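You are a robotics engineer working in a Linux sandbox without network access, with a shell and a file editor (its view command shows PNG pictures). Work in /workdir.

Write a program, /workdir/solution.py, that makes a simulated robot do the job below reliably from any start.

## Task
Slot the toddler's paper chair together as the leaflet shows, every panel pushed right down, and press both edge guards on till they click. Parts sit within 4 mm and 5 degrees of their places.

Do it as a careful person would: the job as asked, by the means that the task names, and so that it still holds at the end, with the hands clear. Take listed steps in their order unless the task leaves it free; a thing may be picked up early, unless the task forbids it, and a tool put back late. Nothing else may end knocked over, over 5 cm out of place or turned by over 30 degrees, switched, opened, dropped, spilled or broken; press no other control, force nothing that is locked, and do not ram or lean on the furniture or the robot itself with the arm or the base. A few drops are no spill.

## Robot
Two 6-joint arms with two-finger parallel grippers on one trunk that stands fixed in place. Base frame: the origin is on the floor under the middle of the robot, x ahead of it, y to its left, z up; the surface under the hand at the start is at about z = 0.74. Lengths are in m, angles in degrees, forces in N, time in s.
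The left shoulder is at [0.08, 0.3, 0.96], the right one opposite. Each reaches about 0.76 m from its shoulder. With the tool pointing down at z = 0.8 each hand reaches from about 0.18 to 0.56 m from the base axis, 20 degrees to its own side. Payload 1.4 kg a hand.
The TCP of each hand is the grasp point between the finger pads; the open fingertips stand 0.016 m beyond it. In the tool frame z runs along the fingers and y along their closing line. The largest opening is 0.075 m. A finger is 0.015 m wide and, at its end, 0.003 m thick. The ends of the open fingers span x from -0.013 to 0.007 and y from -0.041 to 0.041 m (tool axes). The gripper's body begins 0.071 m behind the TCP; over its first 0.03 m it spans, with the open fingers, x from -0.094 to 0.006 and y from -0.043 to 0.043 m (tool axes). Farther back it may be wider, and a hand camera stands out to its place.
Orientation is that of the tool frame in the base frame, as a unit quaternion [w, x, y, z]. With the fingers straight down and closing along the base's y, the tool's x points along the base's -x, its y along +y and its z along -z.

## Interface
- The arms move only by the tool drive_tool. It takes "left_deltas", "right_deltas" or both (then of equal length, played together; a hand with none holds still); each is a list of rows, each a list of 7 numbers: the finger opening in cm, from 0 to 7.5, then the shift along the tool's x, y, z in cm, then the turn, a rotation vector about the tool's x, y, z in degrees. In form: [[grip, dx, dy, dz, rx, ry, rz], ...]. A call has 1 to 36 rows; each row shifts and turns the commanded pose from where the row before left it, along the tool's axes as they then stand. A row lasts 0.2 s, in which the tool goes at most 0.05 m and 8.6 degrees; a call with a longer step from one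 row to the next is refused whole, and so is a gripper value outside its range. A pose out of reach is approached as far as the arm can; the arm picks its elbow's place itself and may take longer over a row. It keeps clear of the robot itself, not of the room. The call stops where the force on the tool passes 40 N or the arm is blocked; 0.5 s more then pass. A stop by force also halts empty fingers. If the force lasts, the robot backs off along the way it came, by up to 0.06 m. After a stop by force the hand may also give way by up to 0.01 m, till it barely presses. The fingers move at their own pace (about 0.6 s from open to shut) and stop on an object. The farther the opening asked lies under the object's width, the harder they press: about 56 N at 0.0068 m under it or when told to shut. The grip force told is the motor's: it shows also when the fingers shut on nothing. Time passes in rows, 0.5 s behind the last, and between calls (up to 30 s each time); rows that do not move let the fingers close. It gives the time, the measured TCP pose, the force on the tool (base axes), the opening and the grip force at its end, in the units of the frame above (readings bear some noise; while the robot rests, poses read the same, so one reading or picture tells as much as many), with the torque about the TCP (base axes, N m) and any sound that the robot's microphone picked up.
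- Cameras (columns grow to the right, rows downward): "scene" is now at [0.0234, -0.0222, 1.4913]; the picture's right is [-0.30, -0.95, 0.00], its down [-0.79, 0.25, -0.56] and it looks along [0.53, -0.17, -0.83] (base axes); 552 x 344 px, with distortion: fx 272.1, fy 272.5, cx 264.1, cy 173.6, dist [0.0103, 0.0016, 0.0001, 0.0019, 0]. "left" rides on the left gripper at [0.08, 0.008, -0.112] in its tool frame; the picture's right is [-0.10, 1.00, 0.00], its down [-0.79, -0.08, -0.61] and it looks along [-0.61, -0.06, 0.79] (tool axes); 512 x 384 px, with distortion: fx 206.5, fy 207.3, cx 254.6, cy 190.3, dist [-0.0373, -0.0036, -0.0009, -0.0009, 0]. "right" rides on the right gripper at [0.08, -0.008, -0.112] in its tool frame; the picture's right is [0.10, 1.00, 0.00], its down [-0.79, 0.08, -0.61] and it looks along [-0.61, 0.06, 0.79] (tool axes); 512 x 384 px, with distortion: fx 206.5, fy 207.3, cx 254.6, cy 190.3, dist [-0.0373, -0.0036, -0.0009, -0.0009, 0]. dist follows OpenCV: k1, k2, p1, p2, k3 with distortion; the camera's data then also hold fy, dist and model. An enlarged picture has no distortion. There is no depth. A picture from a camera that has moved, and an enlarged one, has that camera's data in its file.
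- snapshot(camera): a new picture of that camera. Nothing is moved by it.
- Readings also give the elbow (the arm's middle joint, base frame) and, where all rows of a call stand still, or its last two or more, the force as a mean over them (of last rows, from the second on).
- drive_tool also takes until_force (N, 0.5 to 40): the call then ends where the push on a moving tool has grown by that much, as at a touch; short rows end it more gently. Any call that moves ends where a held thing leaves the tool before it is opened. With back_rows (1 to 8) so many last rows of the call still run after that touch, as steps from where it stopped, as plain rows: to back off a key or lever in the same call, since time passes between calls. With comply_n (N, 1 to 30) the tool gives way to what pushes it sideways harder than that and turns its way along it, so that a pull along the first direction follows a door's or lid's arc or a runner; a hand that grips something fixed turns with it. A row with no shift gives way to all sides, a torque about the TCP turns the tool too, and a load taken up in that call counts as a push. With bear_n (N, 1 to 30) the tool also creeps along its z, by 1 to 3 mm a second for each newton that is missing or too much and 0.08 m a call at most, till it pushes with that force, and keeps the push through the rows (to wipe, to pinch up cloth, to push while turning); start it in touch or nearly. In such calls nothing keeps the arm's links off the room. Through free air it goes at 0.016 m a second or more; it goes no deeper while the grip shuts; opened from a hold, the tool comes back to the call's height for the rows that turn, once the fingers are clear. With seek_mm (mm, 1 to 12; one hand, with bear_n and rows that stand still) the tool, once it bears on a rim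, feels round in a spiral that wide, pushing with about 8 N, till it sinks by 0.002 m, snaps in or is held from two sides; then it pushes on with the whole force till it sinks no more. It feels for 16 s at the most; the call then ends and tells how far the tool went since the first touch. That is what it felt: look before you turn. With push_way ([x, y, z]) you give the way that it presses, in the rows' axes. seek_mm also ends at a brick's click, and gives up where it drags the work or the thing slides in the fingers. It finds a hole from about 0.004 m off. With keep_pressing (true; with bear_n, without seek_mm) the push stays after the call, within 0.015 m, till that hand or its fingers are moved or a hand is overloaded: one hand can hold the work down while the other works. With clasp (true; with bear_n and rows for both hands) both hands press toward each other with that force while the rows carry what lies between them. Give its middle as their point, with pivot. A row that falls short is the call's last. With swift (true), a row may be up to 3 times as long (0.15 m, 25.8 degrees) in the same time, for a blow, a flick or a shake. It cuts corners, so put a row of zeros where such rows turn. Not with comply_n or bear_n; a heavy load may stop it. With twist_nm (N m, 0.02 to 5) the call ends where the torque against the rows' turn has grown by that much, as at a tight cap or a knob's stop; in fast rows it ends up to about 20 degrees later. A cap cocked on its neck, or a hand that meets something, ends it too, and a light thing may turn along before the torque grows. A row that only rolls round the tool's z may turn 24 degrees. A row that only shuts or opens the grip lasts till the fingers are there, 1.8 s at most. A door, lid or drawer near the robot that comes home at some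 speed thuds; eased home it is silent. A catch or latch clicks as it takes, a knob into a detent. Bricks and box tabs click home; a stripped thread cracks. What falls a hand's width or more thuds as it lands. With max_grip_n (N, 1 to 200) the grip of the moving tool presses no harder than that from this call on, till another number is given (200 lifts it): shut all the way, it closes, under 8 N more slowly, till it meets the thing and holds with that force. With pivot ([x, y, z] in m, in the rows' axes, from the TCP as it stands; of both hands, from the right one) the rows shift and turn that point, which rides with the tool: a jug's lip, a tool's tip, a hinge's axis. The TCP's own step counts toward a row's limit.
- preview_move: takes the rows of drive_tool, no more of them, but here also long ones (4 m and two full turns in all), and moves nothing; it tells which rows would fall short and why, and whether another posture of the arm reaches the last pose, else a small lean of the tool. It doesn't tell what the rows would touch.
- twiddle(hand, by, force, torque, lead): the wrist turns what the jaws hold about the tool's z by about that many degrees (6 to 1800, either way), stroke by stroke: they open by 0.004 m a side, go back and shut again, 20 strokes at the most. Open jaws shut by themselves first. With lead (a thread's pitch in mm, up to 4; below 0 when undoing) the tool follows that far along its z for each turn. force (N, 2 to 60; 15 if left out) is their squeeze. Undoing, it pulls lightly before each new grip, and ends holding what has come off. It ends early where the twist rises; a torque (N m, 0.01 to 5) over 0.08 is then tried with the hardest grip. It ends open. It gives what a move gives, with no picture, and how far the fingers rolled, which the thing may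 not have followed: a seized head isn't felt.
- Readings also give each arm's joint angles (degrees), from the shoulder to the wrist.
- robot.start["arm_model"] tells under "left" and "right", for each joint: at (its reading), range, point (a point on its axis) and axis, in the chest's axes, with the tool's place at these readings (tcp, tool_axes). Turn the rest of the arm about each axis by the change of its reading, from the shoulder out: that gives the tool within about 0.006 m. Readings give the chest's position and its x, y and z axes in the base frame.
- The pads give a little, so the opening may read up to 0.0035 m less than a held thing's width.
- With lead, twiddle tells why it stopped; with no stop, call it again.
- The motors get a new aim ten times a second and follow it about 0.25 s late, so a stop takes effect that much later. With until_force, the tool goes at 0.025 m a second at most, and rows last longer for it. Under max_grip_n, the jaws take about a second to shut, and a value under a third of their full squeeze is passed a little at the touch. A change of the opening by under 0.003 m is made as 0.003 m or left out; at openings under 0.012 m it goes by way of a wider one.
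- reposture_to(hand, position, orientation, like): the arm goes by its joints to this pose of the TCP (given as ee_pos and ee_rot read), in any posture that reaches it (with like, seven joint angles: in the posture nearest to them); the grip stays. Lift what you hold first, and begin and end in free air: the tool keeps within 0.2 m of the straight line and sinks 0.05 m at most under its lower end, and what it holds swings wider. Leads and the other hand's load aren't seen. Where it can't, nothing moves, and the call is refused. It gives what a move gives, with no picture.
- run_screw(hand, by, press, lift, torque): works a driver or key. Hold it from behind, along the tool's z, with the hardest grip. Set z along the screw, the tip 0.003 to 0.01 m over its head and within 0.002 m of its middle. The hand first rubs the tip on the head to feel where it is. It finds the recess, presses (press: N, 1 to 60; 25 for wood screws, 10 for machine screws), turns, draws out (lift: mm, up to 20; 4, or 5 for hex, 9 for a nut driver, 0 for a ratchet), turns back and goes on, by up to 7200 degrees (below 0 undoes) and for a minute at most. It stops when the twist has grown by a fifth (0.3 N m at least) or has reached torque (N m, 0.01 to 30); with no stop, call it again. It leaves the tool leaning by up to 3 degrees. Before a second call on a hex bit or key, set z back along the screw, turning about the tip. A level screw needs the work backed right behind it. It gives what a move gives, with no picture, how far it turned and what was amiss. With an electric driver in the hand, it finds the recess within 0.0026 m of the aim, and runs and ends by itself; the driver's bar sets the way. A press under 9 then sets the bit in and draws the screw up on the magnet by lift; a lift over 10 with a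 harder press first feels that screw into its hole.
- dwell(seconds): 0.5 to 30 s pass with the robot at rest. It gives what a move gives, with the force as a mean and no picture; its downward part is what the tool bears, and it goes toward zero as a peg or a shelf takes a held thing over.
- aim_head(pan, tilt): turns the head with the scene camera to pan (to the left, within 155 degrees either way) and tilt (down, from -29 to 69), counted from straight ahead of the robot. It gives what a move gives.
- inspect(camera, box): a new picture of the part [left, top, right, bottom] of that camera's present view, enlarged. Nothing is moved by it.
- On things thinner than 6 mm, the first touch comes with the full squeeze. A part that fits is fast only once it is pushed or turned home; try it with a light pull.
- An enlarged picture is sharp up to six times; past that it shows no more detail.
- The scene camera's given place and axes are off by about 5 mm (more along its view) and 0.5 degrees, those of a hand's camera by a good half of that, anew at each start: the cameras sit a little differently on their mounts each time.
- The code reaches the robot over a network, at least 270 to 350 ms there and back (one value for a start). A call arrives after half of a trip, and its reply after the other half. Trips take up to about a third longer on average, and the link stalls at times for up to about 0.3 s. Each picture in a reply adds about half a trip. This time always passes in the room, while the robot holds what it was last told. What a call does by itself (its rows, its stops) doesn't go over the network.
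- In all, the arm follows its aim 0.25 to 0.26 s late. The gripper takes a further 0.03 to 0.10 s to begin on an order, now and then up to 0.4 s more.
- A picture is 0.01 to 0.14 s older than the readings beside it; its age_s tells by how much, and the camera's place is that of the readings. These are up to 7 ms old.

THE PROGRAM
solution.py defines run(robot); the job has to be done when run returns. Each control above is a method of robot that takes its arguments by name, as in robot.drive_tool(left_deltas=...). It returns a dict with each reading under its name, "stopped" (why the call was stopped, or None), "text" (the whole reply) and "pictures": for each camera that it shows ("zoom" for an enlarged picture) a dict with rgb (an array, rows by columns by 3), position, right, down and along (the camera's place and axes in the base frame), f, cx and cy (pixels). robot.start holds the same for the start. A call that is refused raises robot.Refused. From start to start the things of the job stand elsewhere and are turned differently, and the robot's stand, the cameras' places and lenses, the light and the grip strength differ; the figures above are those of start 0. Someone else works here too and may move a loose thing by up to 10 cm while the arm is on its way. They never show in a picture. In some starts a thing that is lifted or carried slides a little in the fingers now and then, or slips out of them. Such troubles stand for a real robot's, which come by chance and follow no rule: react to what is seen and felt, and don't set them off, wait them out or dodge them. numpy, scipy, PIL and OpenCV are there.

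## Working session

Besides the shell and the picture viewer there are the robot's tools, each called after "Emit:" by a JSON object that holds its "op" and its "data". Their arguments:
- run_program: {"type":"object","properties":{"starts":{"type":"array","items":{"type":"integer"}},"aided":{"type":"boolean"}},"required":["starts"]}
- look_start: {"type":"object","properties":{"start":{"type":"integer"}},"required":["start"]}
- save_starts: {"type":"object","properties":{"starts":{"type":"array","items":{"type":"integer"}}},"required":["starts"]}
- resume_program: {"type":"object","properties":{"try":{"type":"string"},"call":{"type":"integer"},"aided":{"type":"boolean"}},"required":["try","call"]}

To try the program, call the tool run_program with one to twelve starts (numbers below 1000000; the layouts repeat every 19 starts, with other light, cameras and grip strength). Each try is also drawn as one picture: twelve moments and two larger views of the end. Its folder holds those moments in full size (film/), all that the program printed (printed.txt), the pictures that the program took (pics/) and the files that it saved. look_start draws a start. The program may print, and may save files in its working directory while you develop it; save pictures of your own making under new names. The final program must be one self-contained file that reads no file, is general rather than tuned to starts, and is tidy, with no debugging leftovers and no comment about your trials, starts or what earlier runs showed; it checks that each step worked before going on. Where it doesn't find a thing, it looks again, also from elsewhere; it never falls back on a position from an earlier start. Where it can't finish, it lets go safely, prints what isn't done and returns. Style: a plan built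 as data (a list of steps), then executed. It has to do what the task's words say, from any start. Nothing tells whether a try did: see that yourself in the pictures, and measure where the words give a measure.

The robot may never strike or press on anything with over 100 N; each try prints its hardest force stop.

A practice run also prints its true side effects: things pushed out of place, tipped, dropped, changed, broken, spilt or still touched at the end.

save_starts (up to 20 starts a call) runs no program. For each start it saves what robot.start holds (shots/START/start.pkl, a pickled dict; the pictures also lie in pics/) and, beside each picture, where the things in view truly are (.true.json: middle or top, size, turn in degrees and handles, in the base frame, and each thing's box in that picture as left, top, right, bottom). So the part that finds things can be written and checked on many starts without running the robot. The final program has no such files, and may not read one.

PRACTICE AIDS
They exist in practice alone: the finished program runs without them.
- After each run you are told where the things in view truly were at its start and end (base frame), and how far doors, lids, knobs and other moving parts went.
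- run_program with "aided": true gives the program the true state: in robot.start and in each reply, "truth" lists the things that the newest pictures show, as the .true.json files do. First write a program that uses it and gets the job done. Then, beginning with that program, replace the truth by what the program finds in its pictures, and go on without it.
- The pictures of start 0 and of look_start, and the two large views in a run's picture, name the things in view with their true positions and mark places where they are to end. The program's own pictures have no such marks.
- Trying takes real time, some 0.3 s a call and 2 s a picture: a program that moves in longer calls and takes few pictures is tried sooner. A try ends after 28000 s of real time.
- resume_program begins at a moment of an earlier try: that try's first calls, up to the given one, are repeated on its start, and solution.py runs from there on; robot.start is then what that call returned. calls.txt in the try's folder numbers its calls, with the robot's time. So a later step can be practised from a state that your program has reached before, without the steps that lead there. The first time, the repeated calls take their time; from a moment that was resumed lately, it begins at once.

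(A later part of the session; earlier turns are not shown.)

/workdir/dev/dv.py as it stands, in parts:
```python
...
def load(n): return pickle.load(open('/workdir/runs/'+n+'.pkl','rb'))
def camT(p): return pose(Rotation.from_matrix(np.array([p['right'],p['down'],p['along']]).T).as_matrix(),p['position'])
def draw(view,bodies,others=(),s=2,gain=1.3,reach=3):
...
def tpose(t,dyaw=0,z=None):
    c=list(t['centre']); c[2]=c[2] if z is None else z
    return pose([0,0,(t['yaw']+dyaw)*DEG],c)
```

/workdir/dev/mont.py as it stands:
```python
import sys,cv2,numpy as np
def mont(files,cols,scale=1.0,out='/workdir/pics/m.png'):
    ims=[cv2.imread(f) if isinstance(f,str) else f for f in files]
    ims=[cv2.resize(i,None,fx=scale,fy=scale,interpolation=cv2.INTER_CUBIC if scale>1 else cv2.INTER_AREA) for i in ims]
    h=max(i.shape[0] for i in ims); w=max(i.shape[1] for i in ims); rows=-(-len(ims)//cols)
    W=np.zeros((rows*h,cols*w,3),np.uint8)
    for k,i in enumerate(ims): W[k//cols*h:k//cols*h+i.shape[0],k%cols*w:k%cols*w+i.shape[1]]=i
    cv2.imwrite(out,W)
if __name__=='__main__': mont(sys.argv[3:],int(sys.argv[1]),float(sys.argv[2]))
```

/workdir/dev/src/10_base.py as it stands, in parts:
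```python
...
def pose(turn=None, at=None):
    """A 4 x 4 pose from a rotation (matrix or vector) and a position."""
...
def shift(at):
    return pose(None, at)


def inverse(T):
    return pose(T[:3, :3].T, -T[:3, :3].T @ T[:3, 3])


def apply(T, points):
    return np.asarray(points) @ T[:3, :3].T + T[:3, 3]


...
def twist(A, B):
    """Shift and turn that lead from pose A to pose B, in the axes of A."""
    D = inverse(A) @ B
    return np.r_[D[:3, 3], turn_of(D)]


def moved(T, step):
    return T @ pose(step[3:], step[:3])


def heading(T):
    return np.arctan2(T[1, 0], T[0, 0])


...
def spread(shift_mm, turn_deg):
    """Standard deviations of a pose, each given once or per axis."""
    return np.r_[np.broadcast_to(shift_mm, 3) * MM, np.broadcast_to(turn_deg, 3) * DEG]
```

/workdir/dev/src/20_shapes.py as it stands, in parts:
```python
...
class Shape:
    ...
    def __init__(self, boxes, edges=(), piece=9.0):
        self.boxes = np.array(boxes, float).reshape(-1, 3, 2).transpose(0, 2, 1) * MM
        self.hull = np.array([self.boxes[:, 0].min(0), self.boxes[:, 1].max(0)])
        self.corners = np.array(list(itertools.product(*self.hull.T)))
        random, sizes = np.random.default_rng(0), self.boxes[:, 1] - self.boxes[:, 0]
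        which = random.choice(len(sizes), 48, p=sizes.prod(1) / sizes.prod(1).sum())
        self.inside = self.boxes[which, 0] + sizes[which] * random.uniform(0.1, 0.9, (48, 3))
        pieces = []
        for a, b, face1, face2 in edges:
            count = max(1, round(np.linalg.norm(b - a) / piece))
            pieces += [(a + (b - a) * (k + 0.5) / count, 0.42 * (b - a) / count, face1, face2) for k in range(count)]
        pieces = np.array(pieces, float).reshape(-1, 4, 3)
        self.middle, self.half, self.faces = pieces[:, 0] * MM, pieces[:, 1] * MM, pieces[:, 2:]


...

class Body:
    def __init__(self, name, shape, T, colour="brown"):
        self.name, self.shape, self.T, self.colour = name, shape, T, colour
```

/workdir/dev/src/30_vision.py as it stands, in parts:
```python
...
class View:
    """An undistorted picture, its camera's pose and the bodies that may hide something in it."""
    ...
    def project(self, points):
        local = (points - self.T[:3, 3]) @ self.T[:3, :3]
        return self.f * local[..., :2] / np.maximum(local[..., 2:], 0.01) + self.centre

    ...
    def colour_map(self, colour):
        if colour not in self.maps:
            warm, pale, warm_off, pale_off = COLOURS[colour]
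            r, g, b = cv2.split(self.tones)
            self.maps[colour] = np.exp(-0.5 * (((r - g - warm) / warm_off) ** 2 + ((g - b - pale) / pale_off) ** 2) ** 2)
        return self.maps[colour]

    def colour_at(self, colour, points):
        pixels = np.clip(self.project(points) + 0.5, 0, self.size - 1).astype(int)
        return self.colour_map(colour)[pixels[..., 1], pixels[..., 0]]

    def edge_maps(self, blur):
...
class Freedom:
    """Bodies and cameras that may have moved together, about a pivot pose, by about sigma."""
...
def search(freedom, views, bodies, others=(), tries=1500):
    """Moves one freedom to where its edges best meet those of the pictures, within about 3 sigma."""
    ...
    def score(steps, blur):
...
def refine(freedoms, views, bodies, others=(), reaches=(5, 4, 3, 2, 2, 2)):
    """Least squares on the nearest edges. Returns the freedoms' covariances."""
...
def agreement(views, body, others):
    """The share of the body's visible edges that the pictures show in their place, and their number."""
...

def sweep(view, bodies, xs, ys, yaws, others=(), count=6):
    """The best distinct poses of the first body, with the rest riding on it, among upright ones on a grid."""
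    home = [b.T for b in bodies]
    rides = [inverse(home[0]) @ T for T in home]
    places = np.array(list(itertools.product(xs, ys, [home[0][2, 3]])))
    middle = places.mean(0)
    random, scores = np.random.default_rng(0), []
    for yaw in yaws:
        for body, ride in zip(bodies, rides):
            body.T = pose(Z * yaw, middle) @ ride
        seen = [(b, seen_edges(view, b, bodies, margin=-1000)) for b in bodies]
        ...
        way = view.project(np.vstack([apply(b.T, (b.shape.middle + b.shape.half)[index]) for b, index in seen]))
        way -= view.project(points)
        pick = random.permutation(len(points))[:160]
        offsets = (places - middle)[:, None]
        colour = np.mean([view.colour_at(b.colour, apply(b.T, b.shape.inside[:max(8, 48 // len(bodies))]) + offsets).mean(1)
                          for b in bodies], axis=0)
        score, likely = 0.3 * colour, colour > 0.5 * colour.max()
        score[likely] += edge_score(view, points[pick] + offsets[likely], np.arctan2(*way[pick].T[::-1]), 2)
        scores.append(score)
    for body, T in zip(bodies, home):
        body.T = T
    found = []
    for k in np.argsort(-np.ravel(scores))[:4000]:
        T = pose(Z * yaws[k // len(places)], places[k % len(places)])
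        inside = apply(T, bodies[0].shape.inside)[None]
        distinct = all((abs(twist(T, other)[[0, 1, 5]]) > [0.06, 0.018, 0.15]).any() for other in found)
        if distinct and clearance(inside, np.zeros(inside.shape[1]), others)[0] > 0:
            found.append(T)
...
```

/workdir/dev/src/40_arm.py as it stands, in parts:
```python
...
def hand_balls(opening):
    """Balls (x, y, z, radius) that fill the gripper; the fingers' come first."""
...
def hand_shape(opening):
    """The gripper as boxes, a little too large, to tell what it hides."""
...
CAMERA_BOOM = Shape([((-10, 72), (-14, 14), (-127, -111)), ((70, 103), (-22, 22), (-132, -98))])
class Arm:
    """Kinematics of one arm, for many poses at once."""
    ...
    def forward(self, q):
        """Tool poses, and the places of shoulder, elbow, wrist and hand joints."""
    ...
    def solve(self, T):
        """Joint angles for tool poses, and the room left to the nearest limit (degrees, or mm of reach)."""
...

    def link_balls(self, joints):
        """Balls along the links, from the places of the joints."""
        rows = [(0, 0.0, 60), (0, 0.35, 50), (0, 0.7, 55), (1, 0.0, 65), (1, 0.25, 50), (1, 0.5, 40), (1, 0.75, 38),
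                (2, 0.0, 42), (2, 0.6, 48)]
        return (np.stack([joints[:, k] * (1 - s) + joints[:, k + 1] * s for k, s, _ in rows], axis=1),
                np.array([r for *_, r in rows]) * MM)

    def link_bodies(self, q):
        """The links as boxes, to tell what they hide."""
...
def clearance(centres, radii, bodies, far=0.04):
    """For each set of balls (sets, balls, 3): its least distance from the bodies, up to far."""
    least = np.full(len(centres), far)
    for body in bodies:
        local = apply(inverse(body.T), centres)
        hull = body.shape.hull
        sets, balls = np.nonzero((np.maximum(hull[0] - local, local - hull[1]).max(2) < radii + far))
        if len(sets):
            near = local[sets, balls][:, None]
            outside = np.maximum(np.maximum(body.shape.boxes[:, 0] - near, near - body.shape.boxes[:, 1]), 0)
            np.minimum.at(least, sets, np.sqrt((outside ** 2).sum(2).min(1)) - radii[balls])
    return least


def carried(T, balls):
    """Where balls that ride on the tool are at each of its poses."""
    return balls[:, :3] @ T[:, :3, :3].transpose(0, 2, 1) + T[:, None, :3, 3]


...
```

View /workdir/pics/m0.png

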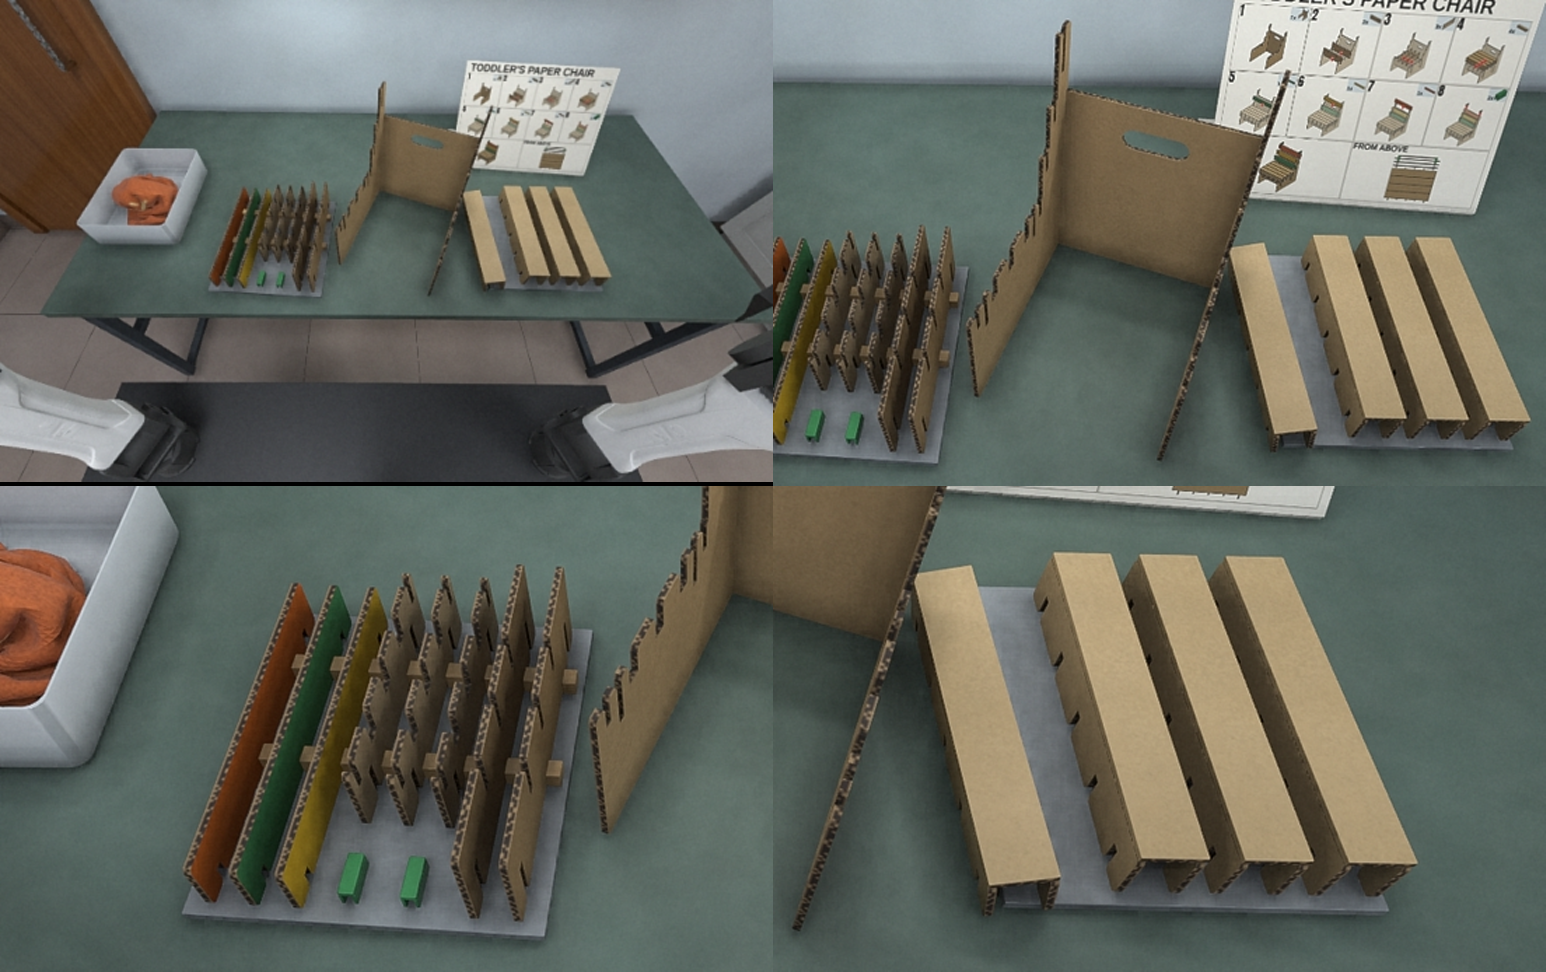

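View /workdir/pics/m.png

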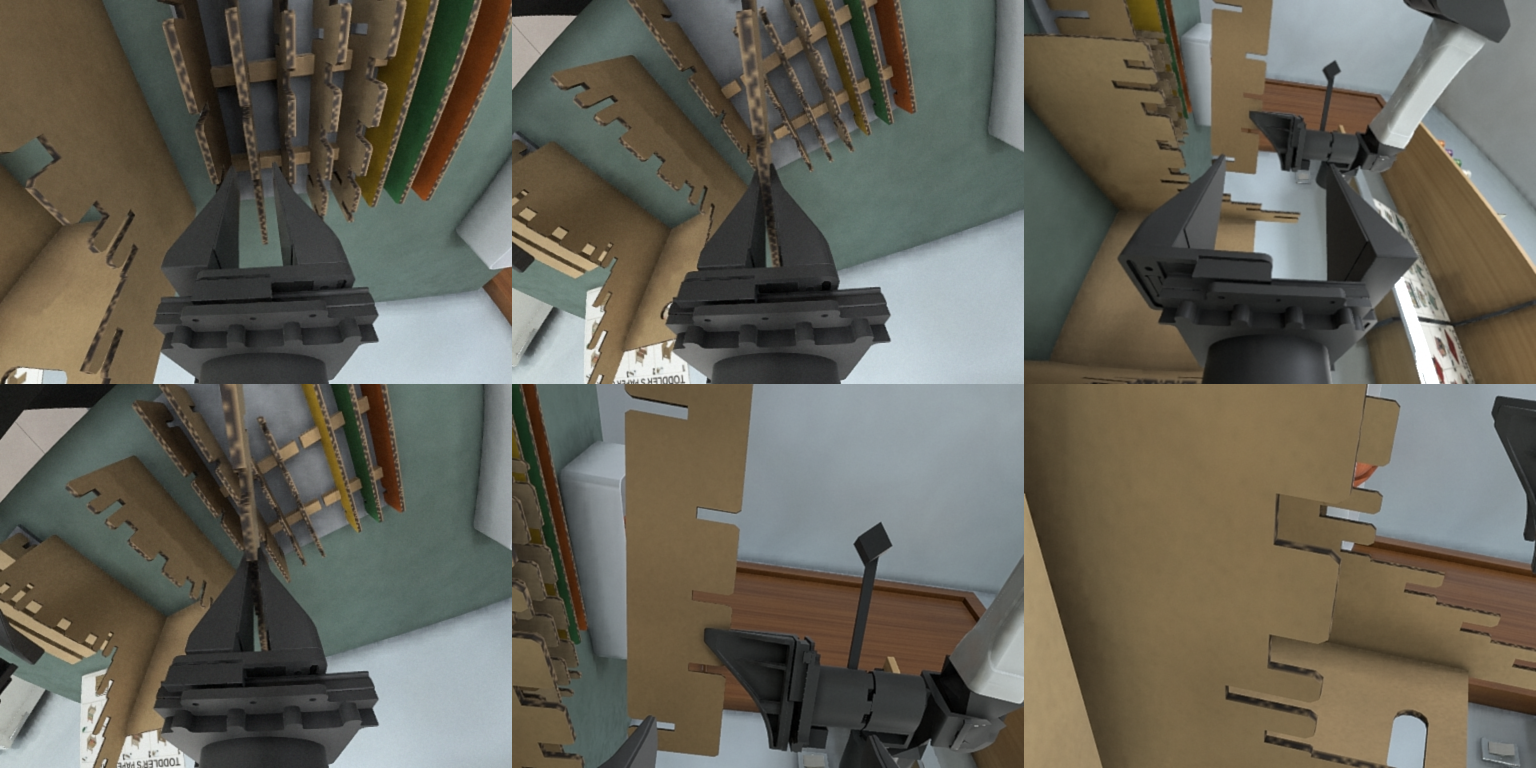

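```bash
cd /workdir; df -h . /tmp | head; du -sh runs; cat runs/008_start1/calls.txt; cat runs/007_start8/printed.txt | cut -c1-220 | head -40; python3 - <<'E'
import pickle
p=pickle.load(open('runs/007_start8/bar_pre.pkl','rb'))
print({k:v for k,v in p.items() if k not in('rgb','truth','state')})
print({k:v for k,v in p['state'].items() if k not in ('truth',)})
E
```

```text
Filesystem      Size  Used Avail Use% Mounted on
/dev/vda        252G  1.6G   80G   2% /
/dev/vda        252G  1.6G   80G   2% /
128M	runs
1 4.5 s drive_tool
2 5.9 s aim_head
3 6.2 s snapshot
4 6.7 s inspect
5 7.2 s inspect
6 7.7 s inspect
left err mm [ 0.1 -1.  -3. ] deg [0.  0.2 0. ] F [0.1, 0.4, -0.7] ["left joints allow a turn about the tool's z of: [120.0, -120.0]"]
right err mm [-1.9  0.  -2. ] deg [ 0.   0.5 -0. ] F [-1.7, 0.2, -0.4] ["right joints allow a turn about the tool's z of: [120.0, -120.0]"]
right err mm [ 2.6  0.8 -1.6] deg [-0.4 -0.2 -0. ] F [1.8, -0.5, -1.0] ["right joints allow a turn about the tool's z of: [110.0, -130.0]"]
right err mm [-0.5  0.6  1. ] deg [ 0.1 -0.3 -0.3] F [-0.8, 1.1, 1.1] ["right joints allow a turn about the tool's z of: [150.0, -90.0]"]
right err mm [-1.1 -0.8 -1.1] deg [-0.1  0.1 -0. ] F [-1.4, 0.6, 0.5] ["right joints allow a turn about the tool's z of: [100.0, -150.0]"]
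right err mm [-0.7 -1.3  1.2] deg [-0.1  0.2 -0.2] F [-0.4, -0.8, 0.7] ["right joints allow a turn about the tool's z of: [30.0, -210.0]"]
right err mm [-0.5 -0.6 -2.6] deg [ 0.   0.2 -0. ] F [-0.5, -0.6, 0.0] ["right joints allow a turn about the tool's z of: [30.0, -210.0]"]
right err mm [ 0.   0.7 -2.2] deg [-0.2  0.4  0.2] F [1.1, 0.7, -0.7] ["right joints allow a turn about the tool's z of: [30.0, -210.0]"]
right err mm [-1.6  0.6 -0.3] deg [0.  0.2 0.2] F [-0.4, -1.4, 1.3] ["right joints allow a turn about the tool's z of: [20.0, -200.0]"]
left err mm [1.3 0.1 0.8] deg [ 0.1 -0.2 -0.2] F [-0.5, 0.8, 0.3] ["left joints allow a turn about the tool's z of: [120.0, -110.0]"]
left err mm [ 3.   0.3 -0.3] deg [ 0.1 -0.3 -0.1] F [2.2, 1.3, 0.1] ["left joints allow a turn about the tool's z of: [120.0, -110.0]"]
left err mm [0.1 0.5 2. ] deg [ 0.2 -0.2 -0.1] F [-0.6, -0.5, 0.0] ["left joints allow a turn about the tool's z of: [120.0, -110.0]"]
left err mm [ 0.1 -0.8  1. ] deg [-0.1 -0.3  0.4] F [0.4, -0.7, 0.4] ["left joints allow a turn about the tool's z of: [120.0, -110.0]"]
0.005 52.8
left err mm [ 1.2 -2.3 -2.4] deg [-0.2  0.1  0.1] F [1.1, 0.3, 0.2] ["left joints allow a turn about the tool's z of: [120.0, -110.0]"]
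left err mm [ 1.3  0.7 -2.1] deg [0.  0.2 0.4] F [3.0, -0.1, 0.8] ["left joints allow a turn about the tool's z of: [100.0, -140.0]"]
left err mm [ 0.1 -0.6  0.5] deg [-0.1 -0.1 -0.1] F [-0.7, 0.3, -1.8] ["left joints allow a turn about the tool's z of: [120.0, -110.0]"]
left err mm [ 2.1 -0.8 13.8] deg [-0.1 -0.5 -0.1] F [1.5, -0.2, 8.7] ["left joints allow a turn about the tool's z of: [120.0, -110.0]"]
left err mm [ 1.4 -0.5 14.3] deg [ 0.  -0.5 -0.1] F [0.4, 0.1, 0.3] ["left joints allow a turn about the tool's z of: [120.0, -110.0]"]
left err mm [-1.1  0.4 -2.8] deg [-0.   0.3  0.1] F [-1.0, -0.4, -1.0] ["left joints allow a turn about the tool's z of: [120.0, -110.0]"]
left err mm [-0.5  2.   1. ] deg [0.2 0.1 0.1] F [-2.5, -0.4, -1.0] ["left joints allow a turn about the tool's z of: [110.0, -130.0]"]
left err mm [1.6 1.9 0.8] deg [ 0.3 -0.2 -0.1] F [-0.2, 0.7, 1.4] ["left joints allow a turn about the tool's z of: [110.0, -130.0]"]
left err mm [1.2 1.3 2.6] deg [ 0.3 -0.2 -0.1] F [0.1, -0.4, 0.9] ["left joints allow a turn about the tool's z of: [110.0, -130.0]"]
left err mm [ 0.5 -1.2  0.9] deg [-0.2 -0.3 -0.1] F [-1.1, -0.5, 0.3] ["left joints allow a turn about the tool's z of: [110.0, -130.0]"]
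0.005 53.4
left err mm [ 0.8 -1.8 -3.6] deg [-0.2  0.2 -0.1] F [-2.6, -0.9, -1.0] ["left joints allow a turn about the tool's z of: [110.0, -130.0]"]
left err mm [3.7 0.  0.1] deg [-0.2 -0.1  0.4] F [1.9, -0.3, 0.5] ["left joints allow a turn about the tool's z of: [100.0, -140.0]"]
left err mm [-2.5 -2.   1.1] deg [-0.   0.1  0.1] F [-2.4, -0.6, -0.7] ["left joints allow a turn about the tool's z of: [110.0, -130.0]"]
left err mm [ 0.9  0.  12.8] deg [ 0.1 -0.5  0.1] F [-0.6, 0.4, 6.3] ["left joints allow a turn about the tool's z of: [110.0, -130.0]"]
left err mm [ 0.4 -0.8 14. ] deg [ 0.1 -0.3  0.1] F [-1.3, 0.0, -0.3] ["left joints allow a turn about the tool's z of: [110.0, -130.0]"]
left err mm [-1.8 -1.5 -4. ] deg [-0.   0.3  0.1] F [0.7, -0.9, 0.0] ["left joints allow a turn about the tool's z of: [110.0, -130.0]"]
left err mm [-0.5 -0.4 -0.2] deg [0.3 0.  0.1] F [0.0, 0.0, -0.2] ["left joints allow a turn about the tool's z of: [90.0, -150.0]"]
left err mm [-1.1  1.7 -1. ] deg [ 0.5 -0.3  0.2] F [-0.8, -0.5, 0.3] ["left joints allow a turn about the tool's z of: [90.0, -150.0]"]
left err mm [0.3 1.2 2.2] deg [ 0.3 -0.2  0.1] F [0.5, 1.2, 0.6] ["left joints allow a turn about the tool's z of: [90.0, -150.0]"]
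left err mm [ 0.4 -0.4  2. ] deg [ 0.  -0.3  0.3] F [0.1, 0.6, 1.2] ["left joints allow a turn about the tool's z of: [90.0, -150.0]"]
0.0052 52.4
left err mm [-0.2 -1.1 -2.9] deg [-0.2  0.3  0.2] F [1.1, 0.9, -0.6] ["left joints allow a turn about the tool's z of: [90.0, -150.0]"]
left err mm [-0.7 -0.7 -3. ] deg [-0.3  0.1  0. ] F [-1.2, -0.9, -1.4] ["left joints allow a turn about the tool's z of: [100.0, -140.0]"]
left err mm [-2.7 -0.2 -0.2] deg [-0.1  0.1  0.1] F [-1.0, -0.7, -0.5] ["left joints allow a turn about the tool's z of: [90.0, -150.0]"]
left err mm [-0.1  1.1 14.8] deg [ 0.4 -0.5 -0.1] F [-0.6, -0.4, 9.0] ["left joints allow a turn about the tool's z of: [90.0, -150.0]"]
{'position': array([0.3365, 0.2871, 0.9822]), 'right': array([0.0642, 0.9979, 0.004 ]), 'down': array([ 0.7852, -0.053 ,  0.6169]), 'along': array([ 0.6159, -0.0364, -0.787 ]), 'f': 206.5, 'cx': 254.6, 'cy': 190.3, 'fy': 207.3, 'dist': array([-0.0373, -0.0036, -0.0009, -0.0009,  0.    ]), 'model': 'radial', 'age_s': 0.033, 'cam': 'left'}
{'stopped': None, 'clock': 23.8, 'left_ee_pos': [0.417, 0.2833, 0.8707], 'left_ee_rot': [0.003, -0.017, 1.0, 0.001], 'left_contact_force': [2.2, 1.3, 0.1], 'left_torque': [0.02, 0.02, 0.0], 'left_opening': 0.0256, 'left_gripper_force': 0.2, 'left_joint angles': [2.3, 31.6, 0.0, 89.1, 58.9, 90.2, 4.2], 'left_elbow': [0.218, 0.2941, 1.185], 'right_ee_pos': [0.3185, 0.0503, 0.9998], 'right_ee_rot': [0.067, 0.07, 0.704, 0.704], 'right_contact_force': [-0.4, 0.1, 0.2], 'right_torque': [0.0, -0.01, 0.01], 'right_opening': 0.0751, 'right_gripper_force': 0.1, 'right_joint angles': [33.5, 19.6, 0.0, 140.2, -69.8, 44.6, 90.2], 'right_elbow': [0.15, -0.24, 1.2091], "left joints allow a turn about the tool's z of": [120.0, -110.0], 'chest position': [0.0001, -0.0, 0.9599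], 'chest axes': [[1.0, 0.0, 0.0], [0.0, 1.0, 0.0], [0.0, 0.0, 1.0]], 'head pan, tilt': [6.2, 56.6]}
```

```bash
cd /workdir; python3 - <<'E'
import json,numpy as np
for s in range(19):
    T=json.load(open(f'shots/{s}/pics/000_scene.true.json'))['things']
    g=lambda n:[t for t in T if n in t['name']]
    f=g('frame')[0]; st=g('stand')
    print(s,'fr',f['centre'][:2],f['yaw']+90,'| guards',[(t['centre'],t['yaw'],t['tilt']) for t in g('guard')],'| ch',[(round(t['centre'][1],2),t['yaw'],t['tilt']) for t in g('channel') if t['tilt'] or t['yaw']!=g('channel')[1]['yaw']], set(t['name'] for t in T)-{'toddler chair frame','slotted cross bar','seat rib','back slat','seat channel','edge guard','seat board','panel stand'})
E
```

```text
0 fr [0.41, -0.103] 9.0 | guards [([0.277, 0.244, 0.755], 25.0, 90), ([0.278, 0.171, 0.755], -66.0, 90)] | ch [] set()
1 fr [0.572, -0.097] -21.0 | guards [([0.426, 0.259, 0.757], -93.0, 0), ([0.423, 0.211, 0.757], -93.0, 0)] | ch [(-0.31, 2.0, 12)] set()
2 fr [0.413, -0.021] 9.0 | guards [([0.288, 0.361, 0.757], -100.0, 0), ([0.271, 0.298, 0.755], -99.0, 90)] | ch [(-0.45, 177.0, 0)] set()
3 fr [0.374, 0.083] 7.0 | guards [([0.236, 0.43, 0.755], -98.0, 90), ([0.245, 0.383, 0.757], -92.0, 0)] | ch [] set()
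4 fr [0.441, -0.021] -7.0 | guards [([0.283, 0.306, 0.757], -80.0, 0), ([0.28, 0.255, 0.755], 122.0, 90)] | ch [(-0.36, -8.0, 0), (-0.49, 172.0, 12)] set()
5 fr [0.481, 0.047] -1.0 | guards [([0.361, 0.424, 0.755], -159.0, 90), ([0.369, 0.375, 0.757], -104.0, 0)] | ch [(-0.13, 5.0, 12), (-0.44, -22.0, 6)] set()
6 fr [0.471, 0.028] 3.0 | guards [([0.319, 0.333, 0.757], -85.0, 0), ([0.323, 0.285, 0.757], -85.0, 0)] | ch [(-0.18, 176.0, 12)] set()
7 fr [0.448, -0.05] -2.0 | guards [([0.32, 0.278, 0.757], -90.0, 0), ([0.294, 0.21, 0.755], 171.0, 90)] | ch [(-0.53, -154.0, 6)] set()
8 fr [0.421, 0.05] 4.0 | guards [([0.26, 0.375, 0.757], -88.0, 0), ([0.262, 0.327, 0.757], -88.0, 0)] | ch [] set()
9 fr [0.566, -0.082] 1.0 | guards [([0.405, 0.235, 0.757], -88.0, 0), ([0.394, 0.184, 0.755], -128.0, 90)] | ch [] set()
10 fr [0.428, -0.059] 2.0 | guards [([0.233, 0.283, 0.755], 169.0, 90), ([0.262, 0.247, 0.757], -98.0, 0)] | ch [] set()
11 fr [0.492, -0.004] 3.0 | guards [([0.327, 0.34, 0.757], -94.0, 0), ([0.324, 0.292, 0.757], -94.0, 0)] | ch [] set()
12 fr [0.414, 0.015] -9.0 | guards [([0.266, 0.353, 0.757], -93.0, 0), ([0.263, 0.305, 0.757], -93.0, 0)] | ch [(-0.19, -6.0, 12)] set()
13 fr [0.48, 0.081] -9.0 | guards [([0.392, 0.44, 0.757], -96.0, 0), ([0.361, 0.391, 0.755], 119.0, 90)] | ch [(-0.36, -8.0, 0)] set()
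14 fr [0.496, 0.012] -1.0 | guards [([0.359, 0.363, 0.755], 88.0, 90), ([0.357, 0.308, 0.755], 80.0, 90)] | ch [(-0.22, 175.0, 12)] set()
15 fr [0.475, -0.088] -7.0 | guards [([0.337, 0.229, 0.757], -88.0, 0), ([0.339, 0.181, 0.757], -88.0, 0)] | ch [(-0.57, 19.0, 0)] set()
16 fr [0.493, 0.143] 1.0 | guards [([0.416, 0.433, 0.755], 71.0, 90), ([0.368, 0.394, 0.755], -176.0, 90)] | ch [(-0.1, -173.0, 12)] set()
17 fr [0.444, 0.027] 15.0 | guards [([0.268, 0.398, 0.755], -91.0, 90), ([0.243, 0.339, 0.755], 10.0, 90)] | ch [] set()
18 fr [0.431, 0.017] -6.0 | guards [([0.344, 0.336, 0.757], -91.0, 0), ([0.329, 0.297, 0.755], 82.0, 90)] | ch [(-0.43, 175.0, 0)] set()
```

```bash
cd /workdir/dev; python3 - <<'E'
import re
s=open('src/20_shapes.py').read()
s=s.replace('''        pieces = []
        for a, b, face1''','''        lines = [np.linspace(a, b, int((b - a) / 0.018) + 2) for a, b in self.hull.T + [2 * MM, -2 * MM]]
        self.balls = np.array([(*p, 2 * MM) for p in itertools.product(*lines)
                               if any(v in (line[0], line[-1]) for v, line in zip(p, lines))])
        pieces = []
        for a, b, face1''')
s=s.replace('''class Body:
    def __init__(self, name, shape, T, colour="brown"):
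        self.name, self.shape, self.T, self.colour = name, shape, T, colour
''','''class Body:
    """A thing at a pose; on is the body that it is slotted into, or the hand that holds it."""

    def __init__(self, name, shape, T, colour="brown", on=None):
        self.name, self.shape, self.T, self.colour, self.on = name, shape, T, colour, on

    def corners(self):
        return apply(self.T, self.shape.corners)
''')
open('src/20_shapes.py','w').write(s)
s=open('src/40_arm.py').read()
s=s.replace('''    least = np.full(len(centres), far)
    for body in bodies:
''','''    least = np.full(len(centres), far)
    low, high = centres.min((0, 1)) - radii.max() - far, centres.max((0, 1)) + radii.max() + far
    for body in bodies:
        corners = body.corners()
        if (corners.min(0) > high).any() or (corners.max(0) < low).any():
            continue
''')
s=s.replace('''    def link_balls(self''','''    def slopes(self, q):
        """How the tool shifts and turns, in its own axes, with each joint."""
        poses = self.forward(q + np.vstack([np.zeros(6), 1e-4 * np.eye(6)]))[0]
        return np.array([twist(poses[0], T) for T in poses[1:]]).T / 1e-4

    def link_balls(self''')
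open('src/40_arm.py','w').write(s)
E
cat > src/50_hand.py <<'E'
# ---------------------------------------------------------------- hands

PARKED = np.array([-65.0, 10, 85, 70, 90, 0]) * DEG
ROW_SHIFT, ROW_TURN = 0.046, 8.0 * DEG


class Trouble(Exception):
    """A step did not go as it should."""


class Offsets:
    """Learns from pictures how the true joints and tool differ from their readings."""

    TOOL = spread(3, 0.4)

    def __init__(self, arm):
        self.arm, self.seen = arm, []
        self.postures, self.weights, self.tool = np.zeros((0, 6)), np.zeros((0, 6)), np.eye(4)

    def likeness(self, q, ages):
        apart = ((q[:, None] - self.postures) ** 2).sum(2)
        return DEG ** 2 * (2.0 ** 2 + 0.7 ** 2 * np.exp(-apart / 1.5) + 0.25 ** 2 * np.exp(-apart / 0.3 - ages / 2))

    def joints(self, q):
        q = np.atleast_2d(q)
        return self.likeness(q, np.arange(len(self.postures))[::-1]) @ self.weights

    def true(self, q):
        """True tool poses and joint places at joint readings."""
        T, joints = self.arm.forward(q + self.joints(q))
        return T @ self.tool, joints

    def reading(self, T):
        """The joint readings at which the tool truly has these poses, and the room left to the limits."""
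        true, room = self.arm.solve(T @ inverse(self.tool))
        q = true - self.joints(true - self.joints(true))
        return q, np.minimum(room, self.arm.solve(self.arm.forward(q)[0])[1])

    def learn(self, q, T, sigma):
        self.seen = self.seen[-39:] + [(q, T, sigma, self.arm.slopes(q))]
        postures, poses, sigmas, slopes = (np.array(column) for column in zip(*self.seen))
        count = len(postures)
        self.postures, self.weights, self.tool = postures, np.zeros((count, 6)), np.eye(4)
        alike = self.likeness(postures, abs(np.arange(count)[:, None] - np.arange(count)))
        rows = slopes.reshape(-1, 6)
        gram = (rows @ rows.T * np.kron(alike, np.ones((6, 6))) + np.kron(np.ones((count, count)), np.diag(self.TOOL ** 2)))
        noise, pull = np.hypot(sigmas, spread(0.3, 0.08)).ravel() ** 2, np.zeros((count, 6))
        for _ in range(3):
            guess = self.arm.forward(postures + alike @ self.weights)[0] @ self.tool
            left = np.ravel([twist(A, B) for A, B in zip(guess, poses)]) - noise * pull.ravel()
            pull += np.linalg.solve(gram + np.diag(noise), left).reshape(count, 6)
            self.weights = np.einsum("nij,ni->nj", slopes, pull)
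            self.tool = moved(np.eye(4), self.TOOL ** 2 * pull.sum(0))


class Hand:
    def __init__(self, cell, side):
        self.cell, self.side, self.arm = cell, side, Arm(cell.reading, side)
        self.offsets = Offsets(self.arm)
        self.command, self.opening = self.read(), min(0.075, self.tells("opening"))
        self.load, self.hold = None, None

    def tells(self, name):
        return self.cell.reading[f"{self.side}_{name}"]

    def read(self):
        w, *v = self.tells("ee_rot")
        return pose(Rotation.from_quat([*v, w]).as_matrix(), self.tells("ee_pos"))

    def joints(self):
        return self.arm.solve(self.read())[0][0]

    def where(self):
        return self.offsets.true(self.joints())[0][0]

    def take(self, part, hold):
        self.load, self.hold, part.on = part, hold, self
        part.T = self.where() @ hold

    def bodies(self):
        """Gripper, camera and links where they are now."""
        T, q = self.where(), self.joints()
        return [Body("hand", hand_shape(self.tells("opening")), T), Body("camera", CAMERA_BOOM, T),
                *self.arm.link_bodies(q + self.offsets.joints(q))]

    # ------------------------------------------------------------ moving

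    def rows(self, postures):
        """Rows that lead the command through these joint readings, none of them too long."""
        rows = []
        for T in self.arm.forward(postures)[0]:
            for count in range(int(max(np.linalg.norm(twist(self.command, T).reshape(2, 3), axis=1)
                                       / [0.049, 8.5 * DEG])) + 1, 0, -1):
                step = twist(self.command, T) / count
                self.command = moved(self.command, step)
                rows.append([self.opening * 100, *(step[:3] * 100).tolist(), *(step[3:] / DEG).tolist()])
        return rows

    def play(self, postures, **options):
        """Moves through joint readings. Returns why the move was stopped, if it was."""
        rows = self.rows(postures)
        for first in range(0, len(rows), 36):
            reply = self.cell.call("drive_tool", **{self.side + "_deltas": rows[first:first + 36]}, **options)
            if reply["stopped"] or "now the measured" in reply["text"]:
                self.command = self.read()
                return reply["stopped"] or "out of reach"
        return None

    def aim(self):
        return self.arm.solve(self.command)[0][0]

    def grip(self, opening, **options):
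        self.opening = float(opening)
        self.play(self.aim(), **options)
        return self.tells("opening")

    def straight(self, T, speed=0.1, **options):
        """Takes the tool along a line to a true pose."""
        start = self.offsets.true(self.aim())[0][0]
        way = twist(start, T)
        count = int(max(np.linalg.norm(way[:3]) / speed * 5, np.linalg.norm(way[3:]) / ROW_TURN * 1.5)) + 1
        postures, room = self.offsets.reading(np.array([moved(start, way * k / count) for k in range(1, count + 1)]))
        if room.min() < -1:
            raise Trouble(f"the {self.side} arm cannot reach there")
        return self.play(postures, **options)

    def settle(self, T, within=1.0 * MM):
        """Makes up for the joints' friction till the readings put the tool at a true pose."""
        goal = self.offsets.reading(T)[0][0]
        for _ in range(4):
            off = twist(self.where(), T)
            if np.linalg.norm(off * [1, 1, 0.5, 0.1, 0.1, 0.1]) < within:
                break
            self.play(self.aim() + goal - self.joints())

    def paced(self, corners):
        """Joint readings along a path, one per row, slow at its ends."""
        fine = np.vstack([np.linspace(a, b, 40) for a, b in zip(corners, corners[1:])])
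        T = self.arm.forward(fine)[0]
        turns = Rotation.from_matrix(T[:-1, :3, :3].transpose(0, 2, 1) @ T[1:, :3, :3]).magnitude()
        rows = np.max([np.linalg.norm(np.diff(T[:, :3, 3], axis=0), axis=1) / ROW_SHIFT, turns / ROW_TURN,
                       abs(np.diff(fine, axis=0)).max(1) / (10 * DEG)], axis=0)
        gone = np.r_[0, np.cumsum(rows)]
        steps = np.r_[0.5, np.ones(int(gone[-1])), 0.5]
        marks = np.cumsum(steps) * gone[-1] / steps.sum()
        return np.array([np.interp(marks, gone, joint) for joint in fine.T]).T

    def travel(self, goal, opening=None):
        """Goes round everything to joint readings or to a true pose."""
        goal = goal if goal.ndim == 1 else self.offsets.reading(goal)[0][0]
        self.opening = self.opening if opening is None else opening
        stopped = self.play(self.paced(self.route(self.aim(), goal)))
        if stopped:
            raise Trouble(f"the {self.side} arm was stopped on its way: {stopped}")

    # ------------------------------------------------------------ keeping clear

    def room(self, q, obstacles, balls):
        """How far links, and balls that ride on the tool, keep from the obstacles at these joint readings."""
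        T, joints = self.offsets.true(q)
        links, radii = self.arm.link_balls(joints)
        riding = carried(T, balls)
        own = np.linalg.norm(riding[:, ::3, None] - links[:, None, :7], axis=3) - balls[::3, 3, None] - radii[:7]
        return np.min([clearance(riding, balls[:, 3], obstacles), clearance(links, radii, obstacles),
                       own.min((1, 2)) + 0.01], axis=0)

    def route(self, start, goal):
        """Corners of a clear path between two joint readings, found by two trees that grow toward each other."""
        obstacles = self.cell.obstacles(self)
        balls = hand_balls(max(self.opening, self.tells("opening")))
        if self.load:
            riding = self.load.shape.balls
            balls = np.vstack([balls, np.c_[apply(self.hold, riding[:, :3]), riding[:, 3]]])
        ends = np.array([start, goal])
        at_ends = self.room(ends, obstacles, balls) - 2 * MM
        random = np.random.default_rng(0)

        def reached(a, b):
            """The last clear posture on the way from a to b."""
            q = np.linspace(a, b, int(np.linalg.norm((b - a) * [1, 1, 1, 0.7, 0.6, 0.4]) / 0.04) + 2)
            needed = (at_ends + 0.03 * np.linalg.norm(q[:, None] - ends, axis=2)).min(1).clip(None, 0.03)
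            for first in range(0, len(q), 10):
                blocked = self.room(q[first:first + 10], obstacles, balls) < needed[first:first + 10]
                if blocked.any():
                    return q[max(0, first + blocked.argmax() - 1)]
            return b

        def grow(tree, toward):
            path = min(tree, key=lambda p: np.linalg.norm(p[-1] - toward))
            end = reached(path[-1], toward)
            if end is toward or np.linalg.norm(end - path[-1]) > 0.05:
                path = path + [end]
                tree.append(path)
            return path

        trees, target = [[[start]], [[goal]]], goal
        for turn in range(600):
            near = grow(trees[turn % 2], target)
            far = grow(trees[1 - turn % 2], near[-1])
            if far[-1] is near[-1]:
                break
            target = ends[random.integers(2)] + (goal - start) * random.uniform(-0.4, 0.4) + [0, -0.15, -0.1, 0.1, 0, 0]
            target += random.normal(size=6) * min(0.7, 0.15 + turn / 150)
            target = target.clip(*(self.arm.limits + np.outer([5, 5, 22, 5, 15, 5], [DEG, 0]) - [0, 6 * DEG]).T)
        else:
            raise Trouble(f"the {self.side} arm finds no clear way")
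        path = (near + far[-2::-1])[::-1 if turn % 2 else 1]
        for _ in range(8 * (len(path) > 2)):
            first, last = np.sort(random.choice(len(path) - 1, 2, replace=False))
            a, b = (path[k] + (path[k + 1] - path[k]) * s for k, s in zip((first, last), random.uniform(-0.5, 1.5, 2).clip(0, 1)))
            if reached(a, b) is b:
                path = path[:first + 1] + [a, b] + path[last + 1:]
        return path


E
```

```text
(no output)
```

```bash
cd /workdir/dev; cat t1.py | head -50; python3 - <<'E'
import json,numpy as np
# stand + board relative to the frame over the layouts
for s in range(19):
    T=json.load(open(f'/workdir/shots/{s}/pics/000_scene.true.json'))['things']
    g=lambda n:[t for t in T if n in t['name']]
    f=g('frame')[0]
    print(s,f['centre'][:2],[(t['centre'][:2],t['yaw']) for t in g('panel stand')+g('seat board')],[(t['centre']) for t in g('channel') if t['tilt']])
E
```

```text
from dv import *
def stand():
    S=Body('stand',STAND,shift([0,0,.74]),'grey'); o=[S]
    for sh,x,y,c in [(BAR,0,-119,'brown'),(BAR,0,-85,'brown'),(RIB,40,-51,'brown'),(RIB,40,-17,'brown'),(RIB,40,17,'brown'),(SLAT,0,51,'yellow'),(SLAT,0,85,'green'),(SLAT,0,119,'red')]:
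        o.append(Body('p',sh,S.T@shift([x*MM,y*MM,.009-sh.hull[0,2]]),c))
    return o
def ev(c,ts,dy=0):
    o=[]
    for T in c:
        t=min(ts,key=lambda t:np.linalg.norm(T[:2,3]-t['centre'][:2])); o.append((np.round((T[:2,3]-t['centre'][:2])*1e3).astype(int).tolist(),int((heading(T)/DEG-t['yaw']-dy+90)%180-90)))
    return o
for s in (1,4,5,9,16):
    p=load(f'008_start{s}/wide'); v=View(p,camT(p)); g=lambda n:[t for t in p['truth'] if n in t['name']]
    t0=time.process_time(); fr=Body('frame',FRAME,shift([0,0,.74]))
    c=sweep(v,[fr],np.arange(.3,.66,.008),np.arange(-.25,.28,.008),np.arange(-33,34,3)*DEG,count=3); print(s,'frame',ev(c,g('frame'),90),round(time.process_time()-t0,1)); fr.T=c[0]
    S=stand(); c=sweep(v,S,np.arange(.28,.66,.01),np.arange(.05,.6,.006),np.arange(-24,25,3)*DEG,count=3); 
    b=min(g('bar'),key=lambda t:t['centre'][1]); print('  stand',ev([T@shift([0,-.119,0]) for T in c],[b]),round(time.process_time()-t0,1))
    ch=Body('c',CHANNEL,shift([0,0,.7755])); c=sweep(v,[ch],np.arange(.26,.68,.008),np.arange(-.7,fr.T[1,3]-.1,.005),np.arange(-36,37,3)*DEG,[fr],count=8); print('  ch',ev(c,g('channel')),round(time.process_time()-t0,1))
0 [0.41, -0.103] [([0.408, 0.217], -94.0)] []
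1 [0.572, -0.097] [([0.545, 0.239], -93.0)] [[0.548, -0.308, 0.771]]
2 [0.413, -0.021] [([0.404, 0.327], -100.0)] []
3 [0.374, 0.083] [([0.379, -0.223], -90.0)] []
4 [0.441, -0.021] [([0.403, 0.314], -80.0)] [[0.396, -0.486, 0.771]]
5 [0.481, 0.047] [([0.49, -0.285], -90.0)] [[0.479, -0.132, 0.771], [0.475, -0.438, 0.774]]
6 [0.471, 0.028] [([0.439, 0.331], -85.0)] [[0.41, -0.177, 0.771]]
7 [0.448, -0.05] [([0.44, 0.265], -90.0)] [[0.408, -0.526, 0.774]]
8 [0.421, 0.05] [([0.397, -0.249], -87.0)] []
9 [0.566, -0.082] [([0.525, 0.226], -88.0)] []
10 [0.428, -0.059] [([0.386, 0.265], -98.0)] []
11 [0.492, -0.004] [([0.446, 0.319], -94.0)] []
12 [0.414, 0.015] [([0.385, 0.334], -93.0)] [[0.346, -0.188, 0.771]]
13 [0.48, 0.081] [([0.492, -0.25], -96.0)] []
14 [0.496, 0.012] [([0.497, -0.358], -90.0)] [[0.531, -0.22, 0.771]]
15 [0.475, -0.088] [([0.458, 0.221], -88.0)] []
16 [0.493, 0.143] [([0.5, -0.259], -89.0)] [[0.474, -0.103, 0.771]]
17 [0.444, 0.027] [([0.394, -0.31], -97.0)] []
18 [0.431, 0.017] [([0.453, -0.328], -94.0)] []
```

```bash
cd /workdir/dev; python3 - <<'E'
s=open('src/50_hand.py').read()
s=s.replace('''        path = (near + far[-2::-1])[::-1 if turn % 2 else 1]
''','''        path = (near + far[::-1])[::-1 if turn % 2 else 1]
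        path = [start] + [b for a, b in zip(path, path[1:]) if b is not a]
''')
open('src/50_hand.py','w').write(s)
s=open('src/30_vision.py').read()
s=s.replace('''def sweep(view, bodies, xs, ys, yaws, others=(), count=6):
    """The best distinct poses of the first body, with the rest riding on it, among upright ones on a grid."""
''','''def sweep(view, bodies, xs, ys, yaws, others=(), count=4, plain=None):
    """The best distinct poses of the first body, with the rest riding on it, among upright ones on a grid.

    plain gives points on it that should all look equally bright.
    """
''')
s=s.replace('''        scores.append(score)
''','''        if plain is not None:
            score[likely] -= view.at(view.tones[..., 1], apply(bodies[0].T, plain) + offsets[likely]).std(1)
        scores.append(score)
''')
s=s.replace('''    def colour_at(self, colour, points):
        pixels = np.clip(self.project(points) + 0.5, 0, self.size - 1).astype(int)
        return self.colour_map(colour)[pixels[..., 1], pixels[..., 0]]
''','''    def at(self, layer, points):
        pixels = np.clip(self.project(points) + 0.5, 0, self.size - 1).astype(int)
        return layer[pixels[..., 1], pixels[..., 0]]

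    def colour_at(self, colour, points):
        return self.at(self.colour_map(colour), points)
''')
open('src/30_vision.py','w').write(s)
E
cat > t1.py <<'E'
from dv import *
def ev(T,ts,dy=0):
    t=min(ts,key=lambda t:np.linalg.norm(T[:2,3]-t['centre'][:2])); return (np.round((T[:3,3]-t['centre'])*1e3).astype(int).tolist(),int((heading(T)/DEG-t['yaw']-dy+90)%180-90))
ims=[]
plain=np.array([(x,y,26.5) for x in np.linspace(-135,135,10) for y in (-15,0,15)])*MM
for s in (1,4,5,9,16):
    p=load(f'008_start{s}/wide'); v=View(p,camT(p)); g=lambda n:[t for t in p['truth'] if n in t['name']]
    z=load(f'008_start{s}/board'); vz=View(z,camT(z))
    fr=Body('frame',FRAME,tpose(g('frame')[0],90,.74)); t0=time.process_time()
    ch=Body('c',CHANNEL,shift([0,0,.7755])); c=sweep(v,[ch],np.arange(.26,.68,.008),np.arange(-.7,fr.T[1,3]-.1,.005),np.arange(-36,37,3)*DEG,[fr],count=8,plain=plain)
    print(s,round(time.process_time()-t0,1)); B=[]
    for T in c[:6]:
        b=Body('c',CHANNEL,T); f=Freedom([b],T@shift([0,0,.0265]),spread([6,5,3],[5,.5,2])); e0=ev(T,g('channel'))
        search(f,[vz],[b],[fr],tries=600); refine([f],[vz],[b],[fr]); a=agreement([vz],b,[fr]); print('  ',e0,ev(b.T,g('channel')),round(np.arcsin(b.T[2,1])/DEG),np.round(a,2)); B.append(b)
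    ims.append(draw(vz,B[:4],[fr],s=1.4))
mont(ims,2)
E
python3 t1.py
```

```text
1 0.8
   ([9, 12, 0], -2) ([3, 12, -2], 0) 0 [  0.76 165.  ]
   ([8, 15, 0], 1) ([4, 12, -1], 0) 0 [  0.98 163.  ]
   ([2, 14, 0], -2) ([2, 14, -2], 0) 1 [  0.7 166. ]
   ([8, 18, 4], -2) ([3, 12, 1], 0) -12 [  0.92 140.  ]
   ([10, 14, 0], 7) ([3, 12, -3], 0) 1 [  0.72 166.  ]
   ([73, 12, 0], -2) ([69, 13, 1], 0) 1 [  0.45 164.  ]
4 0.8
   ([7, -2, 0], 0) ([7, -6, -1], 0) 0 [  0.95 160.  ]
   ([4, -3, 0], 0) ([7, -6, -1], 0) 0 [  0.95 158.  ]
   ([13, -7, 0], -1) ([7, -6, -1], 0) 0 [  0.89 119.  ]
   ([8, -9, 4], -1) ([7, -5, 1], 0) 12 [  0.96 165.  ]
   ([260, 52, 0], -6) ([256, 52, 0], -5) -1 [ 0.46 28.  ]
   ([76, -18, 0], 0) ([76, -17, 0], 0) 0 [  0.59 157.  ]
5 0.7
   ([-7, -7, 1], 1) ([-5, -8, -1], 0) 5 [  0.93 162.  ]
   ([-6, -4, 0], 0) ([-6, -6, 2], 0) 0 [  0.82 162.  ]
   ([-6, -6, 0], 0) ([-5, -6, 1], 0) 0 [  0.97 160.  ]
   ([-3, -3, 4], 1) ([-7, -5, 4], 0) -11 [  0.94 110.  ]
   ([-3, -8, 4], -8) ([-8, -8, 5], -2) -7 [  0.4 155. ]
   ([49, -32, 1], -2) ([49, -29, 0], 0) 5 [  0.56 164.  ]
9 0.8
   ([3, 1, 0], 0) ([0, 0, -1], 0) 0 [  0.96 160.  ]
   ([-2, 2, 0], 0) ([-1, 0, -1], 0) 0 [  0.85 161.  ]
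   ([1, -2, 0], 0) ([1, -2, -2], 0) 0 [  0.81 163.  ]
   ([4, -1, 0], 0) ([0, -1, -1], 0) 0 [  0.75 164.  ]
   ([75, 126, 0], 9) ([81, 127, 1], 10) -10 [ 0.57 77.  ]
   ([-5, 126, 0], 9) ([-6, 126, 1], 10) -10 [  0.51 131.  ]
16 0.7
   ([-7, -7, 0], 2) ([-7, -8, 3], 0) 0 [  0.95 160.  ]
   ([-1, -10, 0], -1) ([-7, -9, 3], 0) -1 [  0.96 160.  ]
   ([-2, -8, 0], 2) ([-5, -10, 3], 0) -2 [  0.93 163.  ]
   ([-14, -2, 4], -1) ([-10, -5, 5], 0) -11 [  0.92 110.  ]
   ([57, -7, 0], -1) ([54, -6, 3], 0) 0 [  0.65 154.  ]
   ([62, -8, 0], -1) ([57, -9, 1], 0) -2 [  0.64 154.  ]
```

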